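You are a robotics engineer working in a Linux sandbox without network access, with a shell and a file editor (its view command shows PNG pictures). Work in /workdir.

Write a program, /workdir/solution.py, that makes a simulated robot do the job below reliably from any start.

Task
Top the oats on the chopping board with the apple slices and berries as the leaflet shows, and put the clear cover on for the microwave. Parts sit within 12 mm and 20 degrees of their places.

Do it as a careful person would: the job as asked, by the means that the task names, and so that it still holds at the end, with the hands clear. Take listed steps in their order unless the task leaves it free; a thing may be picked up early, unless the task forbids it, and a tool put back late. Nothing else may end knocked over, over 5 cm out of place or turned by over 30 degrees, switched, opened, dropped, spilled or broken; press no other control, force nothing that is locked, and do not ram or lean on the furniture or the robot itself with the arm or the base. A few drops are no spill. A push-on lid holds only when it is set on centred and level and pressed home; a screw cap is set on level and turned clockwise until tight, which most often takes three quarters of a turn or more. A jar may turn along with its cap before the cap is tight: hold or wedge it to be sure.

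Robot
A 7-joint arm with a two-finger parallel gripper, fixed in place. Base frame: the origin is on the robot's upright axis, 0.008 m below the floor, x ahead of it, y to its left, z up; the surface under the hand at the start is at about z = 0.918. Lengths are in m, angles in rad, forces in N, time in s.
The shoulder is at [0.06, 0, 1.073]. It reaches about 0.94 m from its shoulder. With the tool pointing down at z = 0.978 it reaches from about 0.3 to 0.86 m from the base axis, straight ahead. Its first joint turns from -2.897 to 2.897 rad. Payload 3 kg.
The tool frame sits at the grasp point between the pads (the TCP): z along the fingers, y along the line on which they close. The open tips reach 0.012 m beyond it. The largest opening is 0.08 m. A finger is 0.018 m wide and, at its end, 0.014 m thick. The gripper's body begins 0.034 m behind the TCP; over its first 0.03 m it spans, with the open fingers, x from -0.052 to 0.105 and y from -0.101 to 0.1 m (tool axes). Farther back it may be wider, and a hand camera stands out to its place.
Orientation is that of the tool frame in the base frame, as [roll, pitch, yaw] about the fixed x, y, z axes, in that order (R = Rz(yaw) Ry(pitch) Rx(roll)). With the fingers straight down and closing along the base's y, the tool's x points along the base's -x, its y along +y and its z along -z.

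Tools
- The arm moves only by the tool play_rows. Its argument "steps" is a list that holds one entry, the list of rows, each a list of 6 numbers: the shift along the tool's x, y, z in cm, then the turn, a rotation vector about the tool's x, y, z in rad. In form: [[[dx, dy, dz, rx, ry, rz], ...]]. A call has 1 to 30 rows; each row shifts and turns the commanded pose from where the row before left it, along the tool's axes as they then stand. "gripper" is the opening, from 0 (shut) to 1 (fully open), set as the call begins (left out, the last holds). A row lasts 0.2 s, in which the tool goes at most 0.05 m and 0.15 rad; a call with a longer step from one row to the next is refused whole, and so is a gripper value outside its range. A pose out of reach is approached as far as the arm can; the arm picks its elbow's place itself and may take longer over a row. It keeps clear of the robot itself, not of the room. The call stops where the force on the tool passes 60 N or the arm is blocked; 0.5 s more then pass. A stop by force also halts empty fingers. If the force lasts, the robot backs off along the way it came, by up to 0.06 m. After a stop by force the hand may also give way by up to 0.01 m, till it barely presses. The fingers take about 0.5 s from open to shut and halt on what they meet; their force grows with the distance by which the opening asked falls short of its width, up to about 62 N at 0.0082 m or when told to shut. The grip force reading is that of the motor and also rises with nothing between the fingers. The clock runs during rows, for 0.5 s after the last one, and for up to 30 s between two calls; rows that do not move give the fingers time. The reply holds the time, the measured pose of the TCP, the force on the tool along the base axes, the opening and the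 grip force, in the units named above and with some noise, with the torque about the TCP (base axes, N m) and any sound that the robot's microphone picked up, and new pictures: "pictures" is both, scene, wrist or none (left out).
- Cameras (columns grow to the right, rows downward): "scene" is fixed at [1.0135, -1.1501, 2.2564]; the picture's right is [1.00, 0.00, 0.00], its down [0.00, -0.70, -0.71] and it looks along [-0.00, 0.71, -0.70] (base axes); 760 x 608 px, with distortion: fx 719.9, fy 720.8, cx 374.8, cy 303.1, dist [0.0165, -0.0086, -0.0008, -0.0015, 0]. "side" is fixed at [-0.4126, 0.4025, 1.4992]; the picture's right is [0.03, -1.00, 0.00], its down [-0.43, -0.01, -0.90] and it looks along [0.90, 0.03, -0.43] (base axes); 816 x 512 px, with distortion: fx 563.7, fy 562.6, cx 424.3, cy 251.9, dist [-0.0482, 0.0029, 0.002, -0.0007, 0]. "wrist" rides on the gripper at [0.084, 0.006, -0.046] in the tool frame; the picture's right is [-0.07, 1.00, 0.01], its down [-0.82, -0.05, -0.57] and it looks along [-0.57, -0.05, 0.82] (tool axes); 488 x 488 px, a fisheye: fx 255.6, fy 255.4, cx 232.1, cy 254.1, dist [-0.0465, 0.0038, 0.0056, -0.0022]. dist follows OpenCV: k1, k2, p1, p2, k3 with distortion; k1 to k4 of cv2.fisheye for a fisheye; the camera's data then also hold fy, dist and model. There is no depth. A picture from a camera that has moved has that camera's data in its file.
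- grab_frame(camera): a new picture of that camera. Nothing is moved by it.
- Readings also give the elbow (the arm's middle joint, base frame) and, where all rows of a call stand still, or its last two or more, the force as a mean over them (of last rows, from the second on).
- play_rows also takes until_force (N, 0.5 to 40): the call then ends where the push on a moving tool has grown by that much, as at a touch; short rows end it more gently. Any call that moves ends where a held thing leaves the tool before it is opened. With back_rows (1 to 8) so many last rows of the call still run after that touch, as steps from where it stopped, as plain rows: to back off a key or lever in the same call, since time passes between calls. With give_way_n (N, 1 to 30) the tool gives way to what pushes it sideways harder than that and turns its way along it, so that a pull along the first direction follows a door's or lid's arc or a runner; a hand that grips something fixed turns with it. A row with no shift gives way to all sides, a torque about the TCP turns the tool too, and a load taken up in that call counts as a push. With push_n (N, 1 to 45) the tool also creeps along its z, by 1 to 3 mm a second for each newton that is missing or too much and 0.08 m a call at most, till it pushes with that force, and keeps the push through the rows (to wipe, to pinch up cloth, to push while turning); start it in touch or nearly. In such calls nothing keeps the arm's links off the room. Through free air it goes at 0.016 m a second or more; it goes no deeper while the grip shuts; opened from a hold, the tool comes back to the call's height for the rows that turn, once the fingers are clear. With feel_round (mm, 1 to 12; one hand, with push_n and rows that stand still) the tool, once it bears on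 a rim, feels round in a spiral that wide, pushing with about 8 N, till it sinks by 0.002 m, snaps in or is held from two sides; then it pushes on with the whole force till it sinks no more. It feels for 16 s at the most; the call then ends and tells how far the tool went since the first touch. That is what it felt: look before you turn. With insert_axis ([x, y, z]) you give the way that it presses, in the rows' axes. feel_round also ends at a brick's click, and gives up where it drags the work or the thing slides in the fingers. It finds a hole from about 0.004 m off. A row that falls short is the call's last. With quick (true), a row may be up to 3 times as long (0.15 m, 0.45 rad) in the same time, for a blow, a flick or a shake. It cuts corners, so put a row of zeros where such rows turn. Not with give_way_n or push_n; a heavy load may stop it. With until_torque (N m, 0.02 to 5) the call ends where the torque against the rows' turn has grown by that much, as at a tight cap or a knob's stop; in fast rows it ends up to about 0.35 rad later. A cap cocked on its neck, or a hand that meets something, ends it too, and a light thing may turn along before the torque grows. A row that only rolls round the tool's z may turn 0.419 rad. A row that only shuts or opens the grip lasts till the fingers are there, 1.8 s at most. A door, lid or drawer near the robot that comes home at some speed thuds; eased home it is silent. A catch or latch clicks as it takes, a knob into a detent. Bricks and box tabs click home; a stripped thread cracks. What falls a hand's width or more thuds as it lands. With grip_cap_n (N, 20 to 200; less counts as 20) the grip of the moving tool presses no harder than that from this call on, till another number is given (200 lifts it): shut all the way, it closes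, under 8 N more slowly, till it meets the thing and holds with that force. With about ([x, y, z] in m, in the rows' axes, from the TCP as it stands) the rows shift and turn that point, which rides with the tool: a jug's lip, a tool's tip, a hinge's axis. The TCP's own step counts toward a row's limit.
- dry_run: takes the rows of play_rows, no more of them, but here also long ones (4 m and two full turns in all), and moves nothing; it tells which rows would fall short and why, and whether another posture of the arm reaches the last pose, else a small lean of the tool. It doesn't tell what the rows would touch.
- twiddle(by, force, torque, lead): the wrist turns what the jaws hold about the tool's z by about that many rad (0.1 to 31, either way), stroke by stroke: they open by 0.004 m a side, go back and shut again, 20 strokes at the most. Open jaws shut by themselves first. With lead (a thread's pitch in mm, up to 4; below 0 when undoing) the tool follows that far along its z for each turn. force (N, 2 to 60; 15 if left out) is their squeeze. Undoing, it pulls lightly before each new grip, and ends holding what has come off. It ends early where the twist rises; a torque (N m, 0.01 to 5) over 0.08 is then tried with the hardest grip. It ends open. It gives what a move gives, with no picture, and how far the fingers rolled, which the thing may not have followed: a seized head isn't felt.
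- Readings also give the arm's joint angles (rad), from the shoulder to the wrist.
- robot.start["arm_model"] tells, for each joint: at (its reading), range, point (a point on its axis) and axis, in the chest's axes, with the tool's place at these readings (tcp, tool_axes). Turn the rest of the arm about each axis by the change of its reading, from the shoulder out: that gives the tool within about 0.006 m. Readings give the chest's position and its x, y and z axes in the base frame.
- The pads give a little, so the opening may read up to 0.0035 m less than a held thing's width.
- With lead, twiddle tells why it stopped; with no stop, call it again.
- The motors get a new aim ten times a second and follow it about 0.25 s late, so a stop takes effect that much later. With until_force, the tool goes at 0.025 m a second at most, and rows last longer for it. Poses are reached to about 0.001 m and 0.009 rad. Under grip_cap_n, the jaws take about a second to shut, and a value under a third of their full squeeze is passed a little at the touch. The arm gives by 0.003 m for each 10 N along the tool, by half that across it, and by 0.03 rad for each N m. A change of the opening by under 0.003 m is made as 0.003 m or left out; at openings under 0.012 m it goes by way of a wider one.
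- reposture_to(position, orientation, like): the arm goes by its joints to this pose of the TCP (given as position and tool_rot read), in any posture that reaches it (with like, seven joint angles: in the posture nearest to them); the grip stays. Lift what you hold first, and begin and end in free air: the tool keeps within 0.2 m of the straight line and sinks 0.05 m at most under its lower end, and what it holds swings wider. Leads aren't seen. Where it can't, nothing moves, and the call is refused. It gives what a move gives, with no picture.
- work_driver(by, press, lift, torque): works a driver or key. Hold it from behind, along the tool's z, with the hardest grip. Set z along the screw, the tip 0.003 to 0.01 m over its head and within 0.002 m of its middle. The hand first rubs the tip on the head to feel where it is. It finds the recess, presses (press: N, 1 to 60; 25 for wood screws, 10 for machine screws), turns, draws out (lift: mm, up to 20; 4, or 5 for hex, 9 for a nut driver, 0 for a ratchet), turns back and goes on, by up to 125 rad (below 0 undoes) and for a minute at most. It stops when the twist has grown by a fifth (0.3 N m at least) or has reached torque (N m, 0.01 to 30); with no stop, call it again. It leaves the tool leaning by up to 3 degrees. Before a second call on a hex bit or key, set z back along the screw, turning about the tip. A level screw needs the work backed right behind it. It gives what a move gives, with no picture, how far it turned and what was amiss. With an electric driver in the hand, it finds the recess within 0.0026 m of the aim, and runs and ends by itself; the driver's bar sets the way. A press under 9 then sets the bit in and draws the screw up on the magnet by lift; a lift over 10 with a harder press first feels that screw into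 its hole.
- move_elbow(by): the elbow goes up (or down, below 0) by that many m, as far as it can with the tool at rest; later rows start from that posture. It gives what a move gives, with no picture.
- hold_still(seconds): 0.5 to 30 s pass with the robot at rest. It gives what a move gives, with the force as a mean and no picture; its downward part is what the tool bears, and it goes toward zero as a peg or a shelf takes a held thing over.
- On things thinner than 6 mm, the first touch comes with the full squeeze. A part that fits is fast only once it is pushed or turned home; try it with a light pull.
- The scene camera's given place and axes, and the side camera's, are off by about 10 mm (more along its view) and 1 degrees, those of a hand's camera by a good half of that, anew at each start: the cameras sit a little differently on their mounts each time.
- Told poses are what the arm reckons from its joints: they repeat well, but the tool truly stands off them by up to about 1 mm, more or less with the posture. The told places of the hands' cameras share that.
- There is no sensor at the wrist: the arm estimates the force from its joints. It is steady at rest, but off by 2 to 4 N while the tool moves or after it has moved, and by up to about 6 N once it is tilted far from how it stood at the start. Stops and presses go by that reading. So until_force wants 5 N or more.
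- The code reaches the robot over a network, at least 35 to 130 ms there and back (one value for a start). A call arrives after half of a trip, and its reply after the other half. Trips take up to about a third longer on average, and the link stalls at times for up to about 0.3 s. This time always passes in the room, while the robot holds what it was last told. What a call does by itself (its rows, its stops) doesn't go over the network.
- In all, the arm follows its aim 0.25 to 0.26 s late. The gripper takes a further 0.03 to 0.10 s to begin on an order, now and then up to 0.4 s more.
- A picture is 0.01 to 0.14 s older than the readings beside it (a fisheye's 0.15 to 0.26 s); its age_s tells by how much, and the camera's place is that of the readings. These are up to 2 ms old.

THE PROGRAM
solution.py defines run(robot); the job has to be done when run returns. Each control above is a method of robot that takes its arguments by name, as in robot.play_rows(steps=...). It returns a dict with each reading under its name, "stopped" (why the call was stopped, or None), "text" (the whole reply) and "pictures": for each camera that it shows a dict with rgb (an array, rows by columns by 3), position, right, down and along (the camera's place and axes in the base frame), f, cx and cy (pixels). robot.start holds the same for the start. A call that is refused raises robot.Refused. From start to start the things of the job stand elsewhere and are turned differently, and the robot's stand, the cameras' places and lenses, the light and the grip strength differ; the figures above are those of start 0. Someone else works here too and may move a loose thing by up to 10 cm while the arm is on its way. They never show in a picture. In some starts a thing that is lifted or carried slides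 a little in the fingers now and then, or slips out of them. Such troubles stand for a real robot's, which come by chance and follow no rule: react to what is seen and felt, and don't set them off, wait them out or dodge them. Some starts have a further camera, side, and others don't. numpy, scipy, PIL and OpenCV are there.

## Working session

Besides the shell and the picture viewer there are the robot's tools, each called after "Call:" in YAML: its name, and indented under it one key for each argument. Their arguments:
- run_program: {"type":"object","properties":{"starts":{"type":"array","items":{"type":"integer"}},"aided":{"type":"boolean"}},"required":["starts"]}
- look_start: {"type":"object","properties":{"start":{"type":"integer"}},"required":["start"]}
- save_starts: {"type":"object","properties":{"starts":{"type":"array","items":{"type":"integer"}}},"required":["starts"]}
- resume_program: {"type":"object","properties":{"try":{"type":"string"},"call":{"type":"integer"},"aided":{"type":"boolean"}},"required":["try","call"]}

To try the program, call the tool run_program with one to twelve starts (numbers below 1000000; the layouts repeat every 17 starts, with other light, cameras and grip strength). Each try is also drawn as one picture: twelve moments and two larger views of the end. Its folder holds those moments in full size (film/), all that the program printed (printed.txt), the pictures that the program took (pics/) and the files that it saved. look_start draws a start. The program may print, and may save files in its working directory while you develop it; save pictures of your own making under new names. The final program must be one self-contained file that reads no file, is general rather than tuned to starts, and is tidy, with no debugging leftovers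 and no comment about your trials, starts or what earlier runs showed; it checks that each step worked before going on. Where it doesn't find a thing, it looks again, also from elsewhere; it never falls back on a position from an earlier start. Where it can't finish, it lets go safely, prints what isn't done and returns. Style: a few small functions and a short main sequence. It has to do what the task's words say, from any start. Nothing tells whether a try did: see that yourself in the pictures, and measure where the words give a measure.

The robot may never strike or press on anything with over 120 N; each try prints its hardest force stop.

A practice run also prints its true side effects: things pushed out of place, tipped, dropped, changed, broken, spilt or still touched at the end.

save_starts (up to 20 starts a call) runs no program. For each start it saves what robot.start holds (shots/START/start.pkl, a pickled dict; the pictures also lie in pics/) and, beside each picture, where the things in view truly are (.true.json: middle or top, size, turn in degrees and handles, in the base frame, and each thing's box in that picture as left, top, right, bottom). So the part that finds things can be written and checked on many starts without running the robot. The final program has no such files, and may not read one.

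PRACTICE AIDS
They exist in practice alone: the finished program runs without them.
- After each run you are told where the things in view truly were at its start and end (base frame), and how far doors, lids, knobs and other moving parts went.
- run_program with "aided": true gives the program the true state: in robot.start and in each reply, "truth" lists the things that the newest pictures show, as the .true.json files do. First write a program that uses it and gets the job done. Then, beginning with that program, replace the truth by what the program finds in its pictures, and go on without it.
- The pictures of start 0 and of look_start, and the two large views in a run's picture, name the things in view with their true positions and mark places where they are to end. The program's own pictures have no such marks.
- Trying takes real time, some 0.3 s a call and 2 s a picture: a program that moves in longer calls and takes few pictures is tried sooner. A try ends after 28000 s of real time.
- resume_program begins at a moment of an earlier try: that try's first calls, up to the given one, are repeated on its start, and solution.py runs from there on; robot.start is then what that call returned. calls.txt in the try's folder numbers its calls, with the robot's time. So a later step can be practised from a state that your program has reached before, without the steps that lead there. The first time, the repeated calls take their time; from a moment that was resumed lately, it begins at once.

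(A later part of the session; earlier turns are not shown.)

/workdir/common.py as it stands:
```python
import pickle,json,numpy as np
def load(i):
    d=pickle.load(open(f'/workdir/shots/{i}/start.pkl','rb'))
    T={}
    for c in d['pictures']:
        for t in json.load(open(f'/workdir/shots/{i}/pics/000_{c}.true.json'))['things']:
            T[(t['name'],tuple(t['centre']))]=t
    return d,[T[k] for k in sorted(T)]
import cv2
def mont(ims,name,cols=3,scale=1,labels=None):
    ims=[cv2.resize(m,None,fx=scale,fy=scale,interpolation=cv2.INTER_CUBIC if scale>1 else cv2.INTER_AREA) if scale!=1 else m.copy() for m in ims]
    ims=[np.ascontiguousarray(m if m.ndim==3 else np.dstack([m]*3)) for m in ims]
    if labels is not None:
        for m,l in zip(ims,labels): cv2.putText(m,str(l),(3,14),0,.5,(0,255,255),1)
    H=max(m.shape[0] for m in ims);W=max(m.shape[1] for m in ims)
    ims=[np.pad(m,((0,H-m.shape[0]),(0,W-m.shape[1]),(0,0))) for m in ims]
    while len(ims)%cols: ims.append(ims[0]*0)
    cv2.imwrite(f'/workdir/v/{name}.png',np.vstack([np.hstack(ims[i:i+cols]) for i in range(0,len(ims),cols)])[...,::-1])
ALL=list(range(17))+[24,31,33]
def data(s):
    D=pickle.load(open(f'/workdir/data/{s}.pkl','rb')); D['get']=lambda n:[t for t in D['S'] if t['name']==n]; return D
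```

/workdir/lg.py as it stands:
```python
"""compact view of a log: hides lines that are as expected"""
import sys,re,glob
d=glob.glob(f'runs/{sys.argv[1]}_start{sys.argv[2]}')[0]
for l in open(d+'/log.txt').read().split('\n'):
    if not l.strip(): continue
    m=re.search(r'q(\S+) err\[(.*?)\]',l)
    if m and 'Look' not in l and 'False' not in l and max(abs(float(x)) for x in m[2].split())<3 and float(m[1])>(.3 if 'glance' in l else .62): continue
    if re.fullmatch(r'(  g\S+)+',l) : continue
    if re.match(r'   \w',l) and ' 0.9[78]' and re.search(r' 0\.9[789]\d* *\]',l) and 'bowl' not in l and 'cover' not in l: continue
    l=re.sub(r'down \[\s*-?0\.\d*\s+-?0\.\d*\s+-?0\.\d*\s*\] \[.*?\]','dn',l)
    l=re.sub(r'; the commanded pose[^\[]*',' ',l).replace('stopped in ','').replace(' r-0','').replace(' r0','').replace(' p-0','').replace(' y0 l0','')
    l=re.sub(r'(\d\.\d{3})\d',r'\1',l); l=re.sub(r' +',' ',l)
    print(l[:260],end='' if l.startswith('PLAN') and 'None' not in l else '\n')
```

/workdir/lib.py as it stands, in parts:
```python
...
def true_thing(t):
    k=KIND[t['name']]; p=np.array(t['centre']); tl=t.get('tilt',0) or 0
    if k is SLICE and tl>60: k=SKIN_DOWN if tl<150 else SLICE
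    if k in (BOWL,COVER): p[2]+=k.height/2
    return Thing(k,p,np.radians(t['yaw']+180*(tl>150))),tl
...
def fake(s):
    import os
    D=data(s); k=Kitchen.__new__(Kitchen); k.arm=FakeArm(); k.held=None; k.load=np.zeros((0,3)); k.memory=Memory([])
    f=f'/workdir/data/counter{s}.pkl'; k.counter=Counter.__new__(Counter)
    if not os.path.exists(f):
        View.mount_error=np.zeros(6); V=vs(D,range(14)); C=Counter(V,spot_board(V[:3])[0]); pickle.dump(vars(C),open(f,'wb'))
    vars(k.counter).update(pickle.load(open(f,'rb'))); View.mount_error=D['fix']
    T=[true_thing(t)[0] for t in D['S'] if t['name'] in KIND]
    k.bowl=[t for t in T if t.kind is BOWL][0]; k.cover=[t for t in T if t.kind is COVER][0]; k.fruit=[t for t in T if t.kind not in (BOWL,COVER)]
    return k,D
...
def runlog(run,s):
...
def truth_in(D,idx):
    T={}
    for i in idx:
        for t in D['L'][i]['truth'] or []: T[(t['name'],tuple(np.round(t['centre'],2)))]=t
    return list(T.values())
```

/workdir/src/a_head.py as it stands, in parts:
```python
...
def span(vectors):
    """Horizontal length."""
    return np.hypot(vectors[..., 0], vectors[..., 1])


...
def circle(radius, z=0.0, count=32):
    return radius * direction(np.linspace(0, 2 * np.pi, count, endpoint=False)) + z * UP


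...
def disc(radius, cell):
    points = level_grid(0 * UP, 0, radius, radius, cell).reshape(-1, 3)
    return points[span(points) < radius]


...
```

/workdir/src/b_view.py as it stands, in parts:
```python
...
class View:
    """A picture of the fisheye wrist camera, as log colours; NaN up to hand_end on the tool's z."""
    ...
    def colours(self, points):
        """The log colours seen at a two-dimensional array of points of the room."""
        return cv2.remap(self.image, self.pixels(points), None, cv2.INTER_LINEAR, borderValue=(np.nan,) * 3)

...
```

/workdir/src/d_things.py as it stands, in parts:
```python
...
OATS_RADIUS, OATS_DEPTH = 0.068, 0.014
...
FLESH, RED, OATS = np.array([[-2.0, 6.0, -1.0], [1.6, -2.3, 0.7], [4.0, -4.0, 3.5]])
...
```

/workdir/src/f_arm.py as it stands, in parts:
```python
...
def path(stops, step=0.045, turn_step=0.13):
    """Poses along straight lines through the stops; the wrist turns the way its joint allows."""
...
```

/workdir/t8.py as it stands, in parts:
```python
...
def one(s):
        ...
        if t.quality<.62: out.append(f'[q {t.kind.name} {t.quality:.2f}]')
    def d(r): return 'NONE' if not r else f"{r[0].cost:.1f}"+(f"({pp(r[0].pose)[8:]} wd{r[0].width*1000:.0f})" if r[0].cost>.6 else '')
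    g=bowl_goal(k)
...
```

```bash
cd /workdir && sed -i "s/k.memory=Memory(\[\])/k.memory=Memory([]); k.carried=[]/" lib.py && sed -i "s/    def d(r): return/    k.bowl.yaw=np.radians(D['get']('oat bowl')[0]['yaw'])\n    def d(r): return/" t8.py && export OMP_NUM_THREADS=1 OPENBLAS_NUM_THREADS=1 && time python3 t8.py 0 1 2 3 4 5 6 7 8 9 10 11 12 13 14 15 16
```

```text
0: BOWL 0.0 by 0.032 | a-aside 0.6 | a 0.4+0.2<3,1> | a 0.1+0.2 | r 0.2+0.8<4,1> | b 0.0+0.2 | b 0.4+0.2 | b 0.0+0.2 t38
1: a 0.0+0.3 | a 0.4+0.2<4,1> | a 0.5+0.2<6,1> | r 0.8(h-149 p-17 w-8 wd21)+0.5<4,1> | b 0.1+0.2 | b 0.0+0.2 | b 0.0+0.2 t35
2: a 0.3+0.2 | a-aside 0.9(h-147 p-0 w-10 wd44) | a-aside 0.3 | r 0.2+0.8<5,1> | b 0.0+0.2 | b 0.5+0.2 | b 0.0+0.2 t35
3: BOWL 0.0 by 0.075 | a 0.1+0.2 | a 0.0+0.2 | a 1.0(h162 p-26 w-56 wd18)+0.2<9,1> | r 0.2+0.8<4,1> | b 0.7(h-8 p-17 w134 wd22)+0.2 | b 0.0+0.2 | b 0.0+0.2 t39
4: a-aside 0.1 | a-aside 0.4 | a 0.1+0.3 | r 0.2+0.8<4,1> | b 0.0+0.2 | b 0.0+0.2 | b 0.0+0.2 t45
5: BOWL 0.0 by 0.045 | a 0.0+0.2 | a-aside 0.1 | a-aside 0.4 | r 0.2+0.8<5,1> | b 1.0(h-131 p-17 w24 wd22)+0.2 | b 0.2+0.2 | b 0.0+0.2 t39
6: BOWL 0.0 by 0.031 | a 0.1+0.2 | a-aside 0.5 | a-aside 0.6 | r 0.3+0.8<4,1> | b 0.0+0.2 | b 1.2(h40 p52 w171 wd22)+0.5 | b 0.5+0.2<3,1> t31
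7: BOWL 0.0 by 0.079 | a 0.0+0.2 | a-aside 0.1 | a 0.0+0.2 | r 0.2+0.8<4,1> | b 0.0+0.2 | b 0.1+0.2 | b 0.0+0.2 t37
8: a 0.1+0.2<5,2> | a 0.0+0.2 | a-aside 0.5 | r 0.2+0.8<4,1> | b 0.0+0.2 | b 0.0+0.2 | b 0.3+0.2<3,1> t40
9: BOWL 0.0 by 0.058 | a-aside 0.4 | a-aside 0.2 | a 0.0+0.2 | r 0.3+0.9<4,1> | b 0.0+0.2 | b 0.5+0.2 | b 0.0+0.2 t31
10: BOWL 0.0 by 0.049 | a 0.0+0.2 | a 0.0+0.2 | a 0.3+0.2<3,1> | r 0.2+0.8<4,1> | b 0.0+0.2 | b 0.5+0.2<6,1> | b 0.4+0.2 t34
11: BOWL 0.0 by 0.025 | a-aside 1.7(h65 p9 w202 wd44) | a-aside 0.4 | a 0.5+0.2 | r 0.2+0.8<5,1> | b 0.1+0.2 | b 0.3+0.2 | b 0.1+0.2 t38
12: a-aside 0.5 | a 0.1+0.2 | a 0.4+0.2<3,1> | r 0.8(h14 p17 w157 wd21)+0.6<6,1> | b 0.1+0.2 | b 0.0+0.2 | b 0.0+0.2 t32
13: BOWL 0.0 by 0.069 | a 0.4+0.2<4,1> | a-aside 0.0 | a 0.0+0.2 | r 0.2+0.8<4,1> | b 0.0+0.2 | b 0.0+0.2 | b 0.0+0.2 t38
14: [q blackberry 0.60] | BOWL 0.0 by 0.037 | a-aside 0.2 | a-aside 0.1 | a 0.8(h34 p43 w182 wd18)+0.2<9,1> | r-aside 1.5(h-131 p9 w-11 wd21) | b 0.7(h49 p34 w181 wd22)+0.3<7,1> | b 0.0+0.2 | b 0.3+0.2 t18
15: BOWL 0.0 by 0.017 | a 0.2+0.2<6,2> | a 0.0+0.2 | a 0.0+0.6 | r 2.2(h-104 p-9 w34 wd21)+0.5<5,1> | b 0.0+0.2 | b 0.0+0.2 | b 0.0+0.2 t19
16: BOWL 0.0 by 0.102 | a 0.5+0.2<5,1> | a-aside 1.7(h-143 p-0 w-7 wd41) | a-aside 0.1 | r 0.2+0.8<9,1> | b 0.0+0.2 | b 0.0+0.2 | b 0.1+0.2 t42
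real	5m14.745s
user	9m37.814s
sys	0m15.167s
```

Call:
run_program:
  starts: [113,116]
  aided: true

```text
start 113: the program ran to its end; ended at 2667 s after 1572 calls; force stops 0; side effects: none; picture: runs/020_start113/film.png
truly, at the start (base frame, m): oat bowl middle [0.556, 0.438, 0.966], turned -34.0 degrees; apple slice middle [0.631, 0.541, 0.94], turned -6.0 degrees; blackberry middle [0.708, 0.399, 0.943], turned 70.0 degrees; apple slice middle [0.756, 0.441, 0.94], turned 136.0 degrees; blackberry middle [0.484, 0.326, 0.928], turned -41.0 degrees; apple slice middle [0.43, 0.419, 0.94], turned -29.0 degrees; blackberry middle [0.588, 0.283, 0.943], turned 29.0 degrees; raspberry middle [0.704, 0.271, 0.943], turned 86.0 degrees; microwave cover middle [0.444, 0.581, 0.965], turned -85.0 degrees; chopping board middle [0.568, 0.454, 0.925], turned -44.0 degrees; apple middle [0.278, 0.637, 0.95], turned -155.0 degrees
truly, at the end (base frame, m): oat bowl middle [0.561, 0.403, 0.966], turned -34.0 degrees; apple slice middle [0.579, 0.366, 0.993], turned -64.0 degrees; blackberry middle [0.542, 0.442, 0.996], turned 36.0 degrees; apple slice middle [0.583, 0.437, 0.993], turned 56.0 degrees; blackberry middle [0.484, 0.326, 0.928], turned -41.0 degrees; apple slice middle [0.52, 0.407, 0.993], turned 176.0 degrees; blackberry middle [0.597, 0.283, 0.943], turned 33.0 degrees; raspberry middle [0.562, 0.4, 0.996], turned 119.0 degrees; microwave cover middle [0.444, 0.581, 0.965], turned -85.0 degrees; chopping board middle [0.568, 0.454, 0.925], turned -44.0 degrees; quarter-cup measure middle [0.907, 0.308, 0.929], turned 9.0 degrees; small plastic cup middle [0.91, 0.217, 0.936], turned -96.0 degrees
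truly, parts that move: kitchen scale tare button slides from 0 (shut) to 2 (open) mm: -0 at the start, -0 to -0 on the way, -0 at the end
ing again: the blackberry could not be set down. / Looking again: the blackberry could not be set down. / Looking again: the blackberry could not be set down. / Looking again: the blackberry could not be set down. / Looking again: the blackberry could not be set down. / Looking again: the blackberry could not be set down. / Looking again: the blackberry could not be set down. / Looking again: the blackberry could not be set down. / Looking again: the blackberry could not be set down. / Looking again: the blackberry could not be set down. / Looking again: the blackberry could not be set down. / Looking again: the blackberry could not be set down. / Not in place: blackberry, blackberry, cover.

start 116: the program ran to its end; ended at 1478 s after 872 calls; force stops 0; side effects: none; picture: runs/020_start116/film.png
truly, at the start (base frame, m): oat bowl middle [0.474, 0.44, 0.947], turned -32.0 degrees; apple slice middle [0.29, 0.42, 0.909], turned 117.0 degrees; blackberry middle [0.564, 0.561, 0.911], turned -101.0 degrees; apple slice middle [0.626, 0.474, 0.908], turned -39.0 degrees; blackberry middle [0.663, 0.341, 0.911], turned -77.0 degrees; apple slice middle [0.485, 0.26, 0.908], turned 33.0 degrees; blackberry middle [0.468, 0.614, 0.911], turned 60.0 degrees; raspberry middle [0.434, 0.637, 0.911], turned -11.0 degrees; microwave cover middle [0.321, 0.58, 0.946], turned 180.0 degrees; apple middle [0.155, 0.628, 0.933], turned -55.0 degrees
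truly, at the end (base frame, m): oat bowl middle [0.445, 0.429, 0.947], turned -24.0 degrees; apple slice middle [0.462, 0.464, 0.974], turned 65.0 degrees; blackberry middle [0.487, 0.428, 0.977], turned -140.0 degrees; apple slice middle [0.465, 0.393, 0.974], turned -57.0 degrees; blackberry middle [0.42, 0.463, 0.978], turned -70.0 degrees; apple slice middle [0.402, 0.425, 0.974], turned -176.0 degrees; blackberry middle [0.421, 0.385, 0.978], turned 81.0 degrees; raspberry middle [0.442, 0.428, 0.977], turned 16.0 degrees; microwave cover middle [0.445, 0.432, 1.005], turned 126.0 degrees; chopping board middle [0.436, 0.474, 0.907], turned -40.0 degrees; leaflet middle [0.49, 0.767, 1.037], turned -40.0 degrees; apple middle [0.155, 0.628, 0.933], turned -55.0 degrees; spoon middle [0.722, 0.582, 0.908], turned -115.0 degrees
truly, parts that move: kitchen scale tare button slides from 0 (shut) to 2 (open) mm: -0 at the start, -0 to -0 on the way, -0 at the end
Looking again: the apple slice was not gripped. / Looking again: the cover does not sit on the bowl. / Looking again: the bowl is not where it was seen. / Looking again: the cover is not where it was seen. / Looking again: the cover could not be set down. / The oats are topped and covered.
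```

```bash
cd /workdir; ls runs | tail -3; python3 lg.py 020 113 | head -60; echo ------; python3 lg.py 020 116 | head -150
```

```text
019_start16
020_start113
020_start116
SURVEY 35 0.917 46 
 bowl [0.556 0.437 0.998] y326 l0 q0.89 
 cover [0.444 0.580 0.997] q0.78 
 raspb [0.704 0.270 0.941] q0.80 
 apple [0.631 0.541 0.939] y-7 l0 q0.98 
 apple [0.429 0.418 0.939] y331 l0 q0.97 
 apple [0.757 0.441 0.939] y135 l0 q0.97 
 black [0.589 0.282 0.942] q0.99 
 black [0.710 0.400 0.942] q0.98 
 black [0.484 0.325 0.928] q0.93
PLAN 36 t 67.9 bowl [0.483 0.443 1.000] h-94 r11 w40 wd0.004 sl0.018 c0.00 -> [0.491 0.407 1.000] h-94 r11 w43 g22.0>21.8@0.0 B18True 21.8@0.0 dn g0.0>4.0@56.1 g22.0>22.0@0.0
PLAN 69 t 137.1 apple slice [0.759 0.443 0.949 ] h-133 p-17 w14 wd0.046 sl0.013 c0.35 -> [0.759 0.327 0.95 ] h135 p-17 w-70 dn g0.0>44.2@16.3 down [-0.1 -0.4 -1. ] [2.4, 0.5, -1.2] g53.0>53.2@0.0
PLAN 97 t 189.5 apple slice [0.756 0.329 0.946] h-136 p-9 w19 wd0.018 sl0.013 c0.08 -> [0.583 0.436 1.000] h-124 p-9 w16 dn g0.0>17.6@16.4 B36True 17.6@16.3 dn B37True 17.6@16.2 g25.0>24.6@0.1
PLAN 126 t 232.7 apple slice [0.429 0.419 0.946] h151 p-9 w-77 wd0.018 sl0.013 c0.44 -> [0.520 0.406 1.000] h-4 p-9 w135 dn g0.0>17.6@16.5 B45True 17.6@15.7 dn B46True 17.6@16.0 g25.0>24.6@0.1
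PLAN 155 t 280.2 apple slice [0.632 0.538 0.947] h65 p17 w202 wd0.044 sl0.013 c1.67 -> [0.784 0.370 0.948] h27 p17 w180 dn g0.0>42.2@16.5 dn g51.0>51.3@0.1
PLAN 182 t 318.0 apple slice [0.782 0.374 0.948] h-43 p26 w110 wd0.018 sl0.013 c0.62 -> [0.577 0.369 1.002] h-64 p26 w81 dn g0.0>17.6@17.2 B61True 17.6@16.9 dn B62True 17.6@16.7 g25.0>24.6@0.0
PLAN 211 t 358.2 raspberry [0.703 0.267 0.945] h-105 w52 wd0.021 sl0.013 c0.22 -> [0.563 0.396 0.999] h-72 w70 dn g26.0>25.5@0.1 g23.1>22.7@0.1 g20.3>20.0@1.8 B70True 20.0@2.3 dn B71True 20.0@1.6 g24.0>24.0@0.1
PLAN 242 t 413.0 blackberry [0.708 0.399 0.946] h-30 w118 wd0.022 sl0.013 c0.06 -> [0.541 0.442 1.000] h-64 w73 dn g27.0>27.1@0.1 g24.7>24.0@0.1 g21.6>21.3@2.0 B79True 21.3@1.5 dn B80True 21.3@1.7 g25.0>25.3@0.0
PLAN 273 t 456.5 blackberry [0.589 0.280 0.948] h-75 p-17 w77 wd0.022 sl0.013 c0.28 -> [0.536 0.364 1.002] h-123 p-17 w20 dn g27.0>27.3@0.1 g24.9>24.2@0.0 g21.8>21.6@1.0 B88True 21.6@1.4 dn B89False 21.6@1.1
 m92 black [0.542 0.443 0.995] q0.99 err[ 0.5 1.1 -0.7] tilt0 B93True 21.6@0.5 dn B94False 21.6@1.6
 m97 black [0.542 0.443 0.995] q1.00 err[ 0.7 1. -0.7] tilt0 B98True 21.6@0.8 dn B99False 21.6@1.0
 m102 black [0.543 0.443 0.995] q0.99 err[ 1. 1.4 -0.7] tilt0 B103True 21.6@1.1 dn B104False 21.6@1.0
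 m107 black [0.542 0.443 0.995] q1.00 err[ 0.4 1.3 -0.7] tilt0 dn g25.0>25.5@0.0Looking again: the blackberry could not be set down.
SURVEY 376 0.917 46 
 bowl [0.560 0.403 0.998] y326 l0 q0.82 
 cover [0.445 0.580 0.997] q0.83 
 black [0.590 0.281 0.942] q0.98 
 black [0.484 0.326 0.928] q0.93
PLAN 383 t 647.7 blackberry [0.590 0.280 0.948] h-75 p-17 w77 wd0.022 sl0.013 c0.28 -> [0.534 0.365 1.002] h-124 p-17 w18 dn g27.0>27.5@0.1 g25.1>24.4@0.1 g22.0>21.6@0.8 g26.0>25.5@0.1 g23.1>22.7@0.1 g20.3>20.2@4.1 B129True 20.2@4.1 dn B130False 20.2@3.3
 m133 black [0.542 0.443 0.995] q1.00 err[ 0.5 1.1 -0.4] tilt0 B134True 20.2@3.8 dn B135False 20.2@4.2
 m138 black [0.542 0.443 0.995] q1.00 err[ 0.6 1.3 -0.4] tilt0 B139True 20.2@4.1 dn B140False 20.2@3.6
 m143 black [0.542 0.443 0.995] q1.00 err[ 0.7 1.3 -0.4] tilt0 B144True 20.2@3.5 dn B145False 20.2@3.6
 m148 black [0.542 0.443 0.995] q1.00 err[ 0.3 1.4 -0.4] tilt0 dn g25.0>25.3@0.0Looking again: the blackberry could not be set down.
SURVEY 489 0.917 46 
 bowl [0.561 0.403 0.998] y327 l0 q0.82 
 cover [0.445 0.580 0.997] q0.80 
 black [0.590 0.282 0.942] q0.98 
 black [0.484 0.325 0.928] q0.94
PLAN 496 t 842.1 blackberry [0.590 0.280 0.949] h-75 p-17 w77 wd0.022 sl0.013 c0.28 -> [0.536 0.364 1.003] h-123 p-17 w20 down [0.2 0.2 1. ] [0.3, 0.1, -2.2] g27.0>27.3@0.1 g24.9>24.2@0.1 g21.8>21.3@0.7 g26.0>26.4@0.1 g24.0>23.3@0.0 g20.9>20.7@1.5 B170True 20.7@1.4 dn B171False 20.7@2.1
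 m174 black [0.542 0.443 0.995] q1.00 err[ 0.5 1.3 -0.1] tilt0 B175True 20.7@2.0 dn B176False 20.7@1.2
 m179 black [0.542 0.443 0.995] q1.00 err[ 0.4 1.4 -0.1] tilt0 B180True 20.7@1.2 dn B181False 20.7@1.5
 m184 black [0.542 0.443 0.995] q0.99 err[ 0.4 1.7 -0.1] tilt0 B185True 20.7@1.1 down [ 0. -1.1 -0.1] [0.3, 1.8, -0.3] B186False 20.7@1.6
 m189 black [0.542 0.443 0.995] q1.00 err[ 0.5 1.2 -0.1] tilt0 dn g25.0>24.6@0.0Looking again: the blackberry could not be set down.
SURVEY 602 0.917 46 
 bowl [0.561 0.403 0.998] y326 l0 q0.80 
 cover [0.445 0.580 0.997] q0.80 
 black [0.591 0.281 0.942] q0.98 
 black [0.484 0.325 0.928] q0.94
PLAN 609 t 1034.0 blackberry [0.591 0.280 0.948] h-75 p-17 w77 wd0.022 sl0.013 c0.28 -> [0.535 0.365 1.002] h-124 p-17 w18 dn g27.0>26.6@0.2 g24.2>23.8@0.0 g21.4>20.9@0.6 g26.0>25.7@0.1 g23.3>22.9@0.1 g20.5>20.2@2.8 B211True 20.2@2.8 dn B212False 20.2@2.5
 m215 black [0.543 0.443 0.995] q0.99 err[ 1.1 1.6 -0.3] tilt0 B216True 20.2@2.5 dn B217False 20.2@2.7
 m220 black [0.542 0.444 0.995] q0.99 err[ 0.2 2.1 -0.3] tilt0 B221True 20.2@2.3 dn B222False 20.2@3.2
 m225 black [0.542 0.443 0.995] q0.99 err[ 0.4 1.9 -0.3] tilt0 B226True 20.2@3.0 dn B227False 20.2@2.3
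 m230 black [0.542 0.444 0.995] q0.96 err[ 0.8 2. -0.3] tilt0 dn g25.0>25.3@0.1Looking again: the blackberry could not be set down.
SURVEY 715 0.917 46 
 bowl [0.560 0.403 0.998] y326 l0 q0.81 
 cover [0.445 0.580 0.997] q0.78 
 black [0.592 0.282 0.942] q0.98 
 black [0.484 0.325 0.928] q0.94
PLAN 722 t 1223.9 blackberry [0.592 0.281 0.948] h-75 p-17 w77 wd0.022 sl0.013 c0.28 -> [0.535 0.365 1.002] h-124 p-17 w18 dn g27.0>27.3@0.0 g24.9>24.2@0.1 g21.8>21.3@0.1 g26.0>26.4@0.0 g24.0>23.3@0.0 g20.9>20.7@1.9 B252True 20.7@2.3 dn B253False 20.7@1.7
 m256 black [0.542 0.443 0.995] q0.99 err[ 0.8 1.4 -0.7] tilt0 B257True 20.7@2.3 dn B258False 20.7@2.3
------
SURVEY 35 0.900 50 
 bowl [0.474 0.439 0.981] y328 l0 q0.88 
 cover [0.321 0.579 0.980] q0.79 
 raspb [0.434 0.637 0.911 ] q0.86 
 apple [0.484 0.258 0.908] y34 l0 q0.99 
 apple [0.625 0.473 0.908] y320 l0 q0.98 
 apple(skin) [0.290 0.421 0.908] y297 l0 q0.97 
 black [0.662 0.341 0.911] q0.94 
 black [0.564 0.562 0.911] q0.81 
 black [0.47 0.615 0.911] q0.66
PLAN 36 t 70.1 bowl [0.547 0.437 0.983] h-92 r-11 w46 wd0.004 sl0.018 c0.00 -> [0.513 0.418 0.983] h-92 r-11 w45 g22.0>21.5@0.0 B18True 21.5@0.0 dn g0.0>4.1@60.2 g22.0>22.0@0.0
PLAN 72 t 136.1 apple slice [0.282 0.417 0.919] h28 p52 w146 wd0.046 sl0.013 c0.87 -> [0.579 0.323 0.935 ] h-45 p-34 w103 dn g0.0>44.1@16.2 dn g53.0>53.1@0.2
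PLAN 104 t 187.4 apple slice [0.575 0.327 0.929] h-42 w106 wd0.046 sl0.013 c0.01 -> [0.575 0.327 0.930] h-45 w103 dn g0.0>44.4@16.3 dn g53.0>52.5@0.0
PLAN 131 t 236.4 apple slice [0.575 0.327 0.929] h-44 w103 wd0.046 sl0.013 c0.01 -> [0.575 0.327 0.930] h-45 w103 dn g0.0>44.4@17.0 dn g53.0>53.4@0.1
PLAN 160 t 287.3 apple slice [0.576 0.327 0.929] h-46 w102 wd0.046 sl0.013 c0.01 -> [0.575 0.327 0.930] h-45 w103 dn g0.0>44.4@16.0 dn g53.0>53.4@0.0
PLAN 187 t 339.0 apple slice [0.575 0.327 0.929] h-44 w103 wd0.046 sl0.013 c0.01 -> [0.575 0.327 0.930] h-45 w103 dn g0.0>44.4@15.9 dn g53.0>53.4@0.0
PLAN 216 t 394.3 apple slice [0.575 0.327 0.929] h-46 w102 wd0.046 sl0.013 c0.01 -> [0.575 0.327 0.930] h-45 w103 dn g0.0>0.0@1.9 g59.0>58.6@0.0Looking again: the apple slice was not gripped.
SURVEY 262 0.900 51 
 bowl [0.440 0.421 0.981] y328 l0 q0.88 
 cover [0.321 0.578 0.980] q0.77 
 raspb [0.434 0.637 0.910] q0.86 
 apple [0.484 0.259 0.908] y33 l0 q0.99 
 apple [0.625 0.473 0.908] y320 l0 q0.98 
 apple [0.583 0.399 0.922] y45 l0 q0.97 
 black [0.663 0.341 0.911] q0.91 
 black [0.564 0.562 0.911] q0.83 
 black [0.469 0.616 0.911] q0.69
PLAN 271 t 520.1 apple slice [0.585 0.402 0.931] h-136 p17 w7 wd0.018 sl0.013 c0.57 -> [0.463 0.457 0.985] h-122 p17 w9 dn g0.0>17.7@16.3 B85True 17.7@16.6 dn B86True 17.7@16.3 g25.0>24.6@0.0
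PLAN 307 t 570.2 apple slice [0.479 0.255 0.918] h34 p43 w182 wd0.018 sl0.013 c0.68 -> [0.406 0.422 0.986] h178 p43 w-53 dn g0.0>17.7@15.9 B94True 17.4@17.6 dn B95True 17.4@17.4 g25.0>25.5@0.1
PLAN 346 t 633.6 apple slice [0.626 0.475 0.915] h-129 w11 wd0.046 sl0.013 c0.80 -> [0.606 0.433 0.930] h-135 w7 dn g0.0>44.4@16.4 dn g53.0>52.5@0.0
PLAN 376 t 678.1 apple slice [0.605 0.431 0.929 ] h-46 p-9 w96 wd0.018 sl0.013 c0.09 -> [0.46 0.384 0.983 ] h-62 p-9 w74 dn g0.0>17.7@16.0 B110True 17.7@16.6 dn B111True 17.7@16.6 g25.0>24.6@0.1
PLAN 412 t 725.4 raspberry [0.435 0.637 0.918] h-135 p9 w-15 wd0.021 sl0.006 c2.41 -> [0.606 0.433 0.933] h-135 p9 w7 dn g26.0>27.8@0.1 g25.4>24.6@0.0 g22.2>21.7@0.0 g25.0>24.6@0.1 g22.2>21.7@0.0 STOP 425 row 1: the held thing left the tool [0.434, 0.637, 0.918] [-0.3, -0.8, 1.2] 0.019 4.0
 g19.3>19.4@4.0 dn g24.0>24.4@0.1
PLAN 449 t 782.0 raspberry [0.603 0.434 0.928] h-30 w111 wd0.021 sl0.013 c0.23 -> [0.433 0.422 0.982] h-10 w122 dn g26.0>26.4@0.0 g24.0>23.5@0.2 g21.1>20.6@1.0 B126True 20.6@1.1 dn B127True 20.6@0.4 g24.0>23.5@0.0
PLAN 485 t 841.7 blackberry [0.663 0.341 0.915] h-60 w91 wd0.022 sl0.013 c0.01 -> [0.419 0.459 0.983] h-61 w67 dn g27.0>26.4@0.0 g24.0>23.5@0.0 g21.1>20.9@2.1 B135True 20.9@2.7 dn B136True 20.9@2.1 g25.0>24.9@0.0
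PLAN 524 t 895.2 blackberry [0.469 0.615 0.919] h-135 w-11 wd0.022 sl0.013 c0.31 -> [0.417 0.383 0.987] h-122 w11 dn g27.0>27.0@0.2 g24.6>23.8@0.0 g21.4>21.2@1.7 B144True 21.2@1.6 dn B145True 21.2@1.4 g25.0>25.2@0.0
PLAN 563 t 952.9 blackberry [0.560 0.558 0.917] h45 p34 w177 wd0.022 sl0.013 c0.79 -> [0.479 0.419 0.985] h-2 p34 w133 dn g27.0>27.0@0.0 g24.6>24.1@0.1 g21.7>21.5@1.5 B153True 21.5@1.7 dn B154True 21.5@1.7 g25.0>25.5@0.0
PLAN 597 t 1000.5 cover [0.321 0.580 0.975] h-75 w39 wd0.028 sl0.02 c0.00 -> [0.440 0.421 1.033] h-107 w25 dn g0.0>24.9@17.5 B162True 24.6@17.3 dn g35.0>34.8@0.1
 m165 cover [0.446 0.427 1.037] y0 l1 q0.96 err[-0.9 -0.7 -0.4] tilt0Looking again: the cover does not sit on the bowl.
 m182 bowl [0.718 0.424 0.971] y0 l9 q0.25 err[277.6 -7.7 -8.4] tilt0Looking again: the bowl is not where it was seen.
 m199 cover [0.710 0.269 1.023 ] y0 l32 q0.11 err[ 275.3 -171.6 -10. ] tilt0Looking again: the cover is not where it was seen.
PLAN 725 t 1247.0 cover [0.446 0.427 1.033 ] h-90 p1 r1 w42 wd0.028 sl0.02 c0.00 -> [0.326 0.597 0.976] h-90 w24 dn g0.0>24.9@16.8 dn g35.0>34.8@0.0
SURVEY 745 0.900 50 
 bowl [0.444 0.426 0.981] y337 l0 q0.74 
 cover [0.326 0.597 0.982] y0 l1 q0.96 
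PLAN 752 t 1287.0 cover [0.325 0.596 0.975] h-75 w39 wd0.028 sl0.02 c0.00 -> [0.444 0.426 1.033] h-98 w34 dn g0.0>24.9@16.3 B225False 24.9@16.2
 m228 bowl [0.444 0.427 0.981] q0.56 err[0.1 0.1 1.3] tilt0
 m228 black [0.419 0.460 0.978] q0.71 err[ 0. -0.6 0.8] tilt0 B229False 24.9@16.5
 m232 bowl [0.444 0.427 0.981] q0.49 err[0. 0.3 1.3] tilt0
 m232 apple [0.461 0.462 0.975] y66 l0 q0.59 err[-0.6 1.1 1.8] tilt0
 m232 black [0.419 0.460 0.978] q0.75 err[-0. -0.1 0.8] tilt0 B233False 24.9@16.0
 m236 bowl [0.444 0.426 0.981] q0.52 err[ 0.2 -0.4 1.3] tilt0
 m236 raspb [0.440 0.425 0.978] q0.59 err[-0.3 0.3 1.3] tilt0
 m236 black [0.486 0.425 0.978] q0.75 err[ 0.4 -0.7 1.8] tilt129 B237False 24.9@16.2
 m240 bowl [0.444 0.427 0.981] q0.54 err[0.1 0.1 1.3] tilt0
 m240 black [0.419 0.460 0.978] q0.69 err[-0. -0.6 0.8] tilt0 dn g35.0>34.8@0.0Looking again: the cover could not be set down.
SURVEY 833 0.900 51 
 bowl [0.443 0.426 0.981] y336 l0 q0.73 
 cover [0.325 0.594 0.980] q0.76 
PLAN 840 t 1434.4 cover [0.325 0.596 0.975] h-75 w39 wd0.028 sl0.02 c0.00 -> [0.443 0.426 1.033] h-99 w33 dn g0.0>24.9@16.0 B262False 24.6@17.2
 m265 bowl [0.444 0.426 0.981] q0.54 err[ 0.4 -0.1 1.4] tilt0
 down [ 0.3 -0.9 4.3] [-1.7, -1.7, 2.4] g35.0>34.8@0.1Exception ignored on flushing sys.stdout:
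BrokenPipeError: [Errno 32] Broken pipe
```

```bash
cd /workdir && cat > t15.py <<'E'
from lib import *
import os
ims=[]
def sc(D,i):
    l=D['L'][i]; b=true_thing([t for t in truth_in(D,range(i-8,i+1)) if t['name']=='oat bowl'][-1])[0]
    v=View(l['pic'],l['p'],l['R'],-.03); sh=disc(.11,.002)
    a,o=(v.colours(b.place+sh[:,None]+circle(OATS_RADIUS+m,-OATS_DEPTH,64)) for m in (-.002,.002))
    s=np.nan_to_num(np.tanh((a-o)@OATS/2)).mean(1); print(i,'near %.2f max %.2f'%(s[span(sh)<.006].max(),s.max()),sh[s.argmax()][:2]); ims.append(l['pic']['rgb'])
D=runlog('020',113)
for i in (69,70,79,87,88): sc(D,i)
D=runlog('020',116)
for i in (161,224,261): sc(D,i)
for i in list(range(153,166))+[224,261,265,266]:
    print(i,D['L'][i]['tag'][-2:],[(t['name'][:5],np.round(t['centre'],4).tolist(),t['yaw'],t.get('tilt')) for t in D['L'][i]['truth'] if t['name'] in('oat bowl','microwave cover')],D['L'][i]['p'])
if os.path.exists('v/rel.png'): os.remove('v/rel.png')
mont(ims[2:],'rel',3,1)
E
python3 t15.py
```

```text
69 near 0.47 max 0.47 [ 0.002 -0.002]
70 near 0.45 max 0.45 [0. 0.]
79 near 0.48 max 0.48 [0.    0.002]
87 near 0.43 max 0.43 [0. 0.]
88 near -0.06 max 0.22 [-0.032  0.104]
161 near 0.16 max 0.21 [ 0.002 -0.008]
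224 near 0.15 max 0.20 [ 0.    -0.008]
261 near 0.13 max 0.17 [-0.002 -0.01 ]
153 ['glance', 'glance_at_bowl'] [('oat b', [0.441, 0.421, 0.947], -32.0, 0), ('micro', [0.321, 0.58, 0.946], 180.0, 0)] [0.479 0.419 0.986]
154 ['inspect', 'look_round'] [('oat b', [0.441, 0.421, 0.947], -32.0, 0), ('micro', [0.321, 0.58, 0.946], 180.0, 0)] [0.388 0.363 1.075]
155 ['inspect', 'look_round'] [('oat b', [0.441, 0.421, 0.947], -32.0, 0), ('micro', [0.321, 0.58, 0.946], 180.0, 0)] [0.406 0.456 1.075]
156 ['inspect', 'look_round'] [('oat b', [0.441, 0.421, 0.947], -32.0, 0), ('micro', [0.321, 0.58, 0.946], 180.0, 0)] [0.316 0.424 1.076]
157 ['inspect', 'look_round'] [('oat b', [0.441, 0.421, 0.947], -32.0, 0), ('micro', [0.321, 0.58, 0.946], 180.0, 0)] [0.234 0.521 1.075]
158 ['inspect', 'look_round'] [('oat b', [0.441, 0.421, 0.947], -32.0, 0), ('micro', [0.321, 0.58, 0.946], 180.0, 0)] [0.305 0.584 1.075]
159 ['inspect', 'look_round'] [('oat b', [0.441, 0.421, 0.947], -32.0, 0), ('micro', [0.321, 0.58, 0.946], 180.0, 0)] [0.215 0.614 1.075]
160 ['take', 'glance'] [('oat b', [0.441, 0.421, 0.947], -32.0, 0), ('micro', [0.321, 0.58, 0.946], 180.0, 0)] [0.321 0.58  1.06 ]
161 ['glance', 'glance_at_bowl'] [('oat b', [0.441, 0.421, 0.947], -32.0, 0), ('micro', [0.44, 0.421, 1.09], 152.0, 0)] [0.44  0.421 1.118]
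162 ['inspect', 'look_round'] [('oat b', [0.444, 0.427, 0.947], -24.0, 0), ('micro', [0.447, 0.428, 1.005], 147.0, 0)] [0.46  0.432 1.133]
163 ['inspect', 'look_round'] [('oat b', [0.444, 0.427, 0.947], -24.0, 0), ('micro', [0.447, 0.428, 1.005], 147.0, 0)] [0.488 0.509 1.133]
164 ['inspect', 'look_round'] [('oat b', [0.444, 0.427, 0.947], -24.0, 0), ('micro', [0.447, 0.428, 1.005], 147.0, 0)] [0.394 0.528 1.133]
165 ['__init__', 'find_board'] [('oat b', [0.444, 0.427, 0.947], -24.0, 0), ('micro', [0.447, 0.428, 1.005], 147.0, 0)] [0.559 0.056 1.27 ]
224 ['glance', 'glance_at_bowl'] [('oat b', [0.444, 0.427, 0.947], -24.0, 0), ('micro', [0.444, 0.427, 1.089], 124.0, 1)] [0.444 0.427 1.119]
261 ['glance', 'glance_at_bowl'] [('oat b', [0.444, 0.427, 0.947], -24.0, 0), ('micro', [0.444, 0.426, 1.086], 126.0, 0)] [0.444 0.427 1.119]
265 ['glance', 'glance_at_bowl'] [('oat b', [0.444, 0.427, 0.947], -24.0, 0), ('micro', [0.445, 0.433, 1.085], 126.0, 0)] [0.444 0.427 1.119]
266 ['inspect', 'look_round'] [('oat b', [0.445, 0.429, 0.947], -24.0, 0), ('micro', [0.445, 0.432, 1.005], 126.0, 0)] [0.42  0.444 1.137]
```

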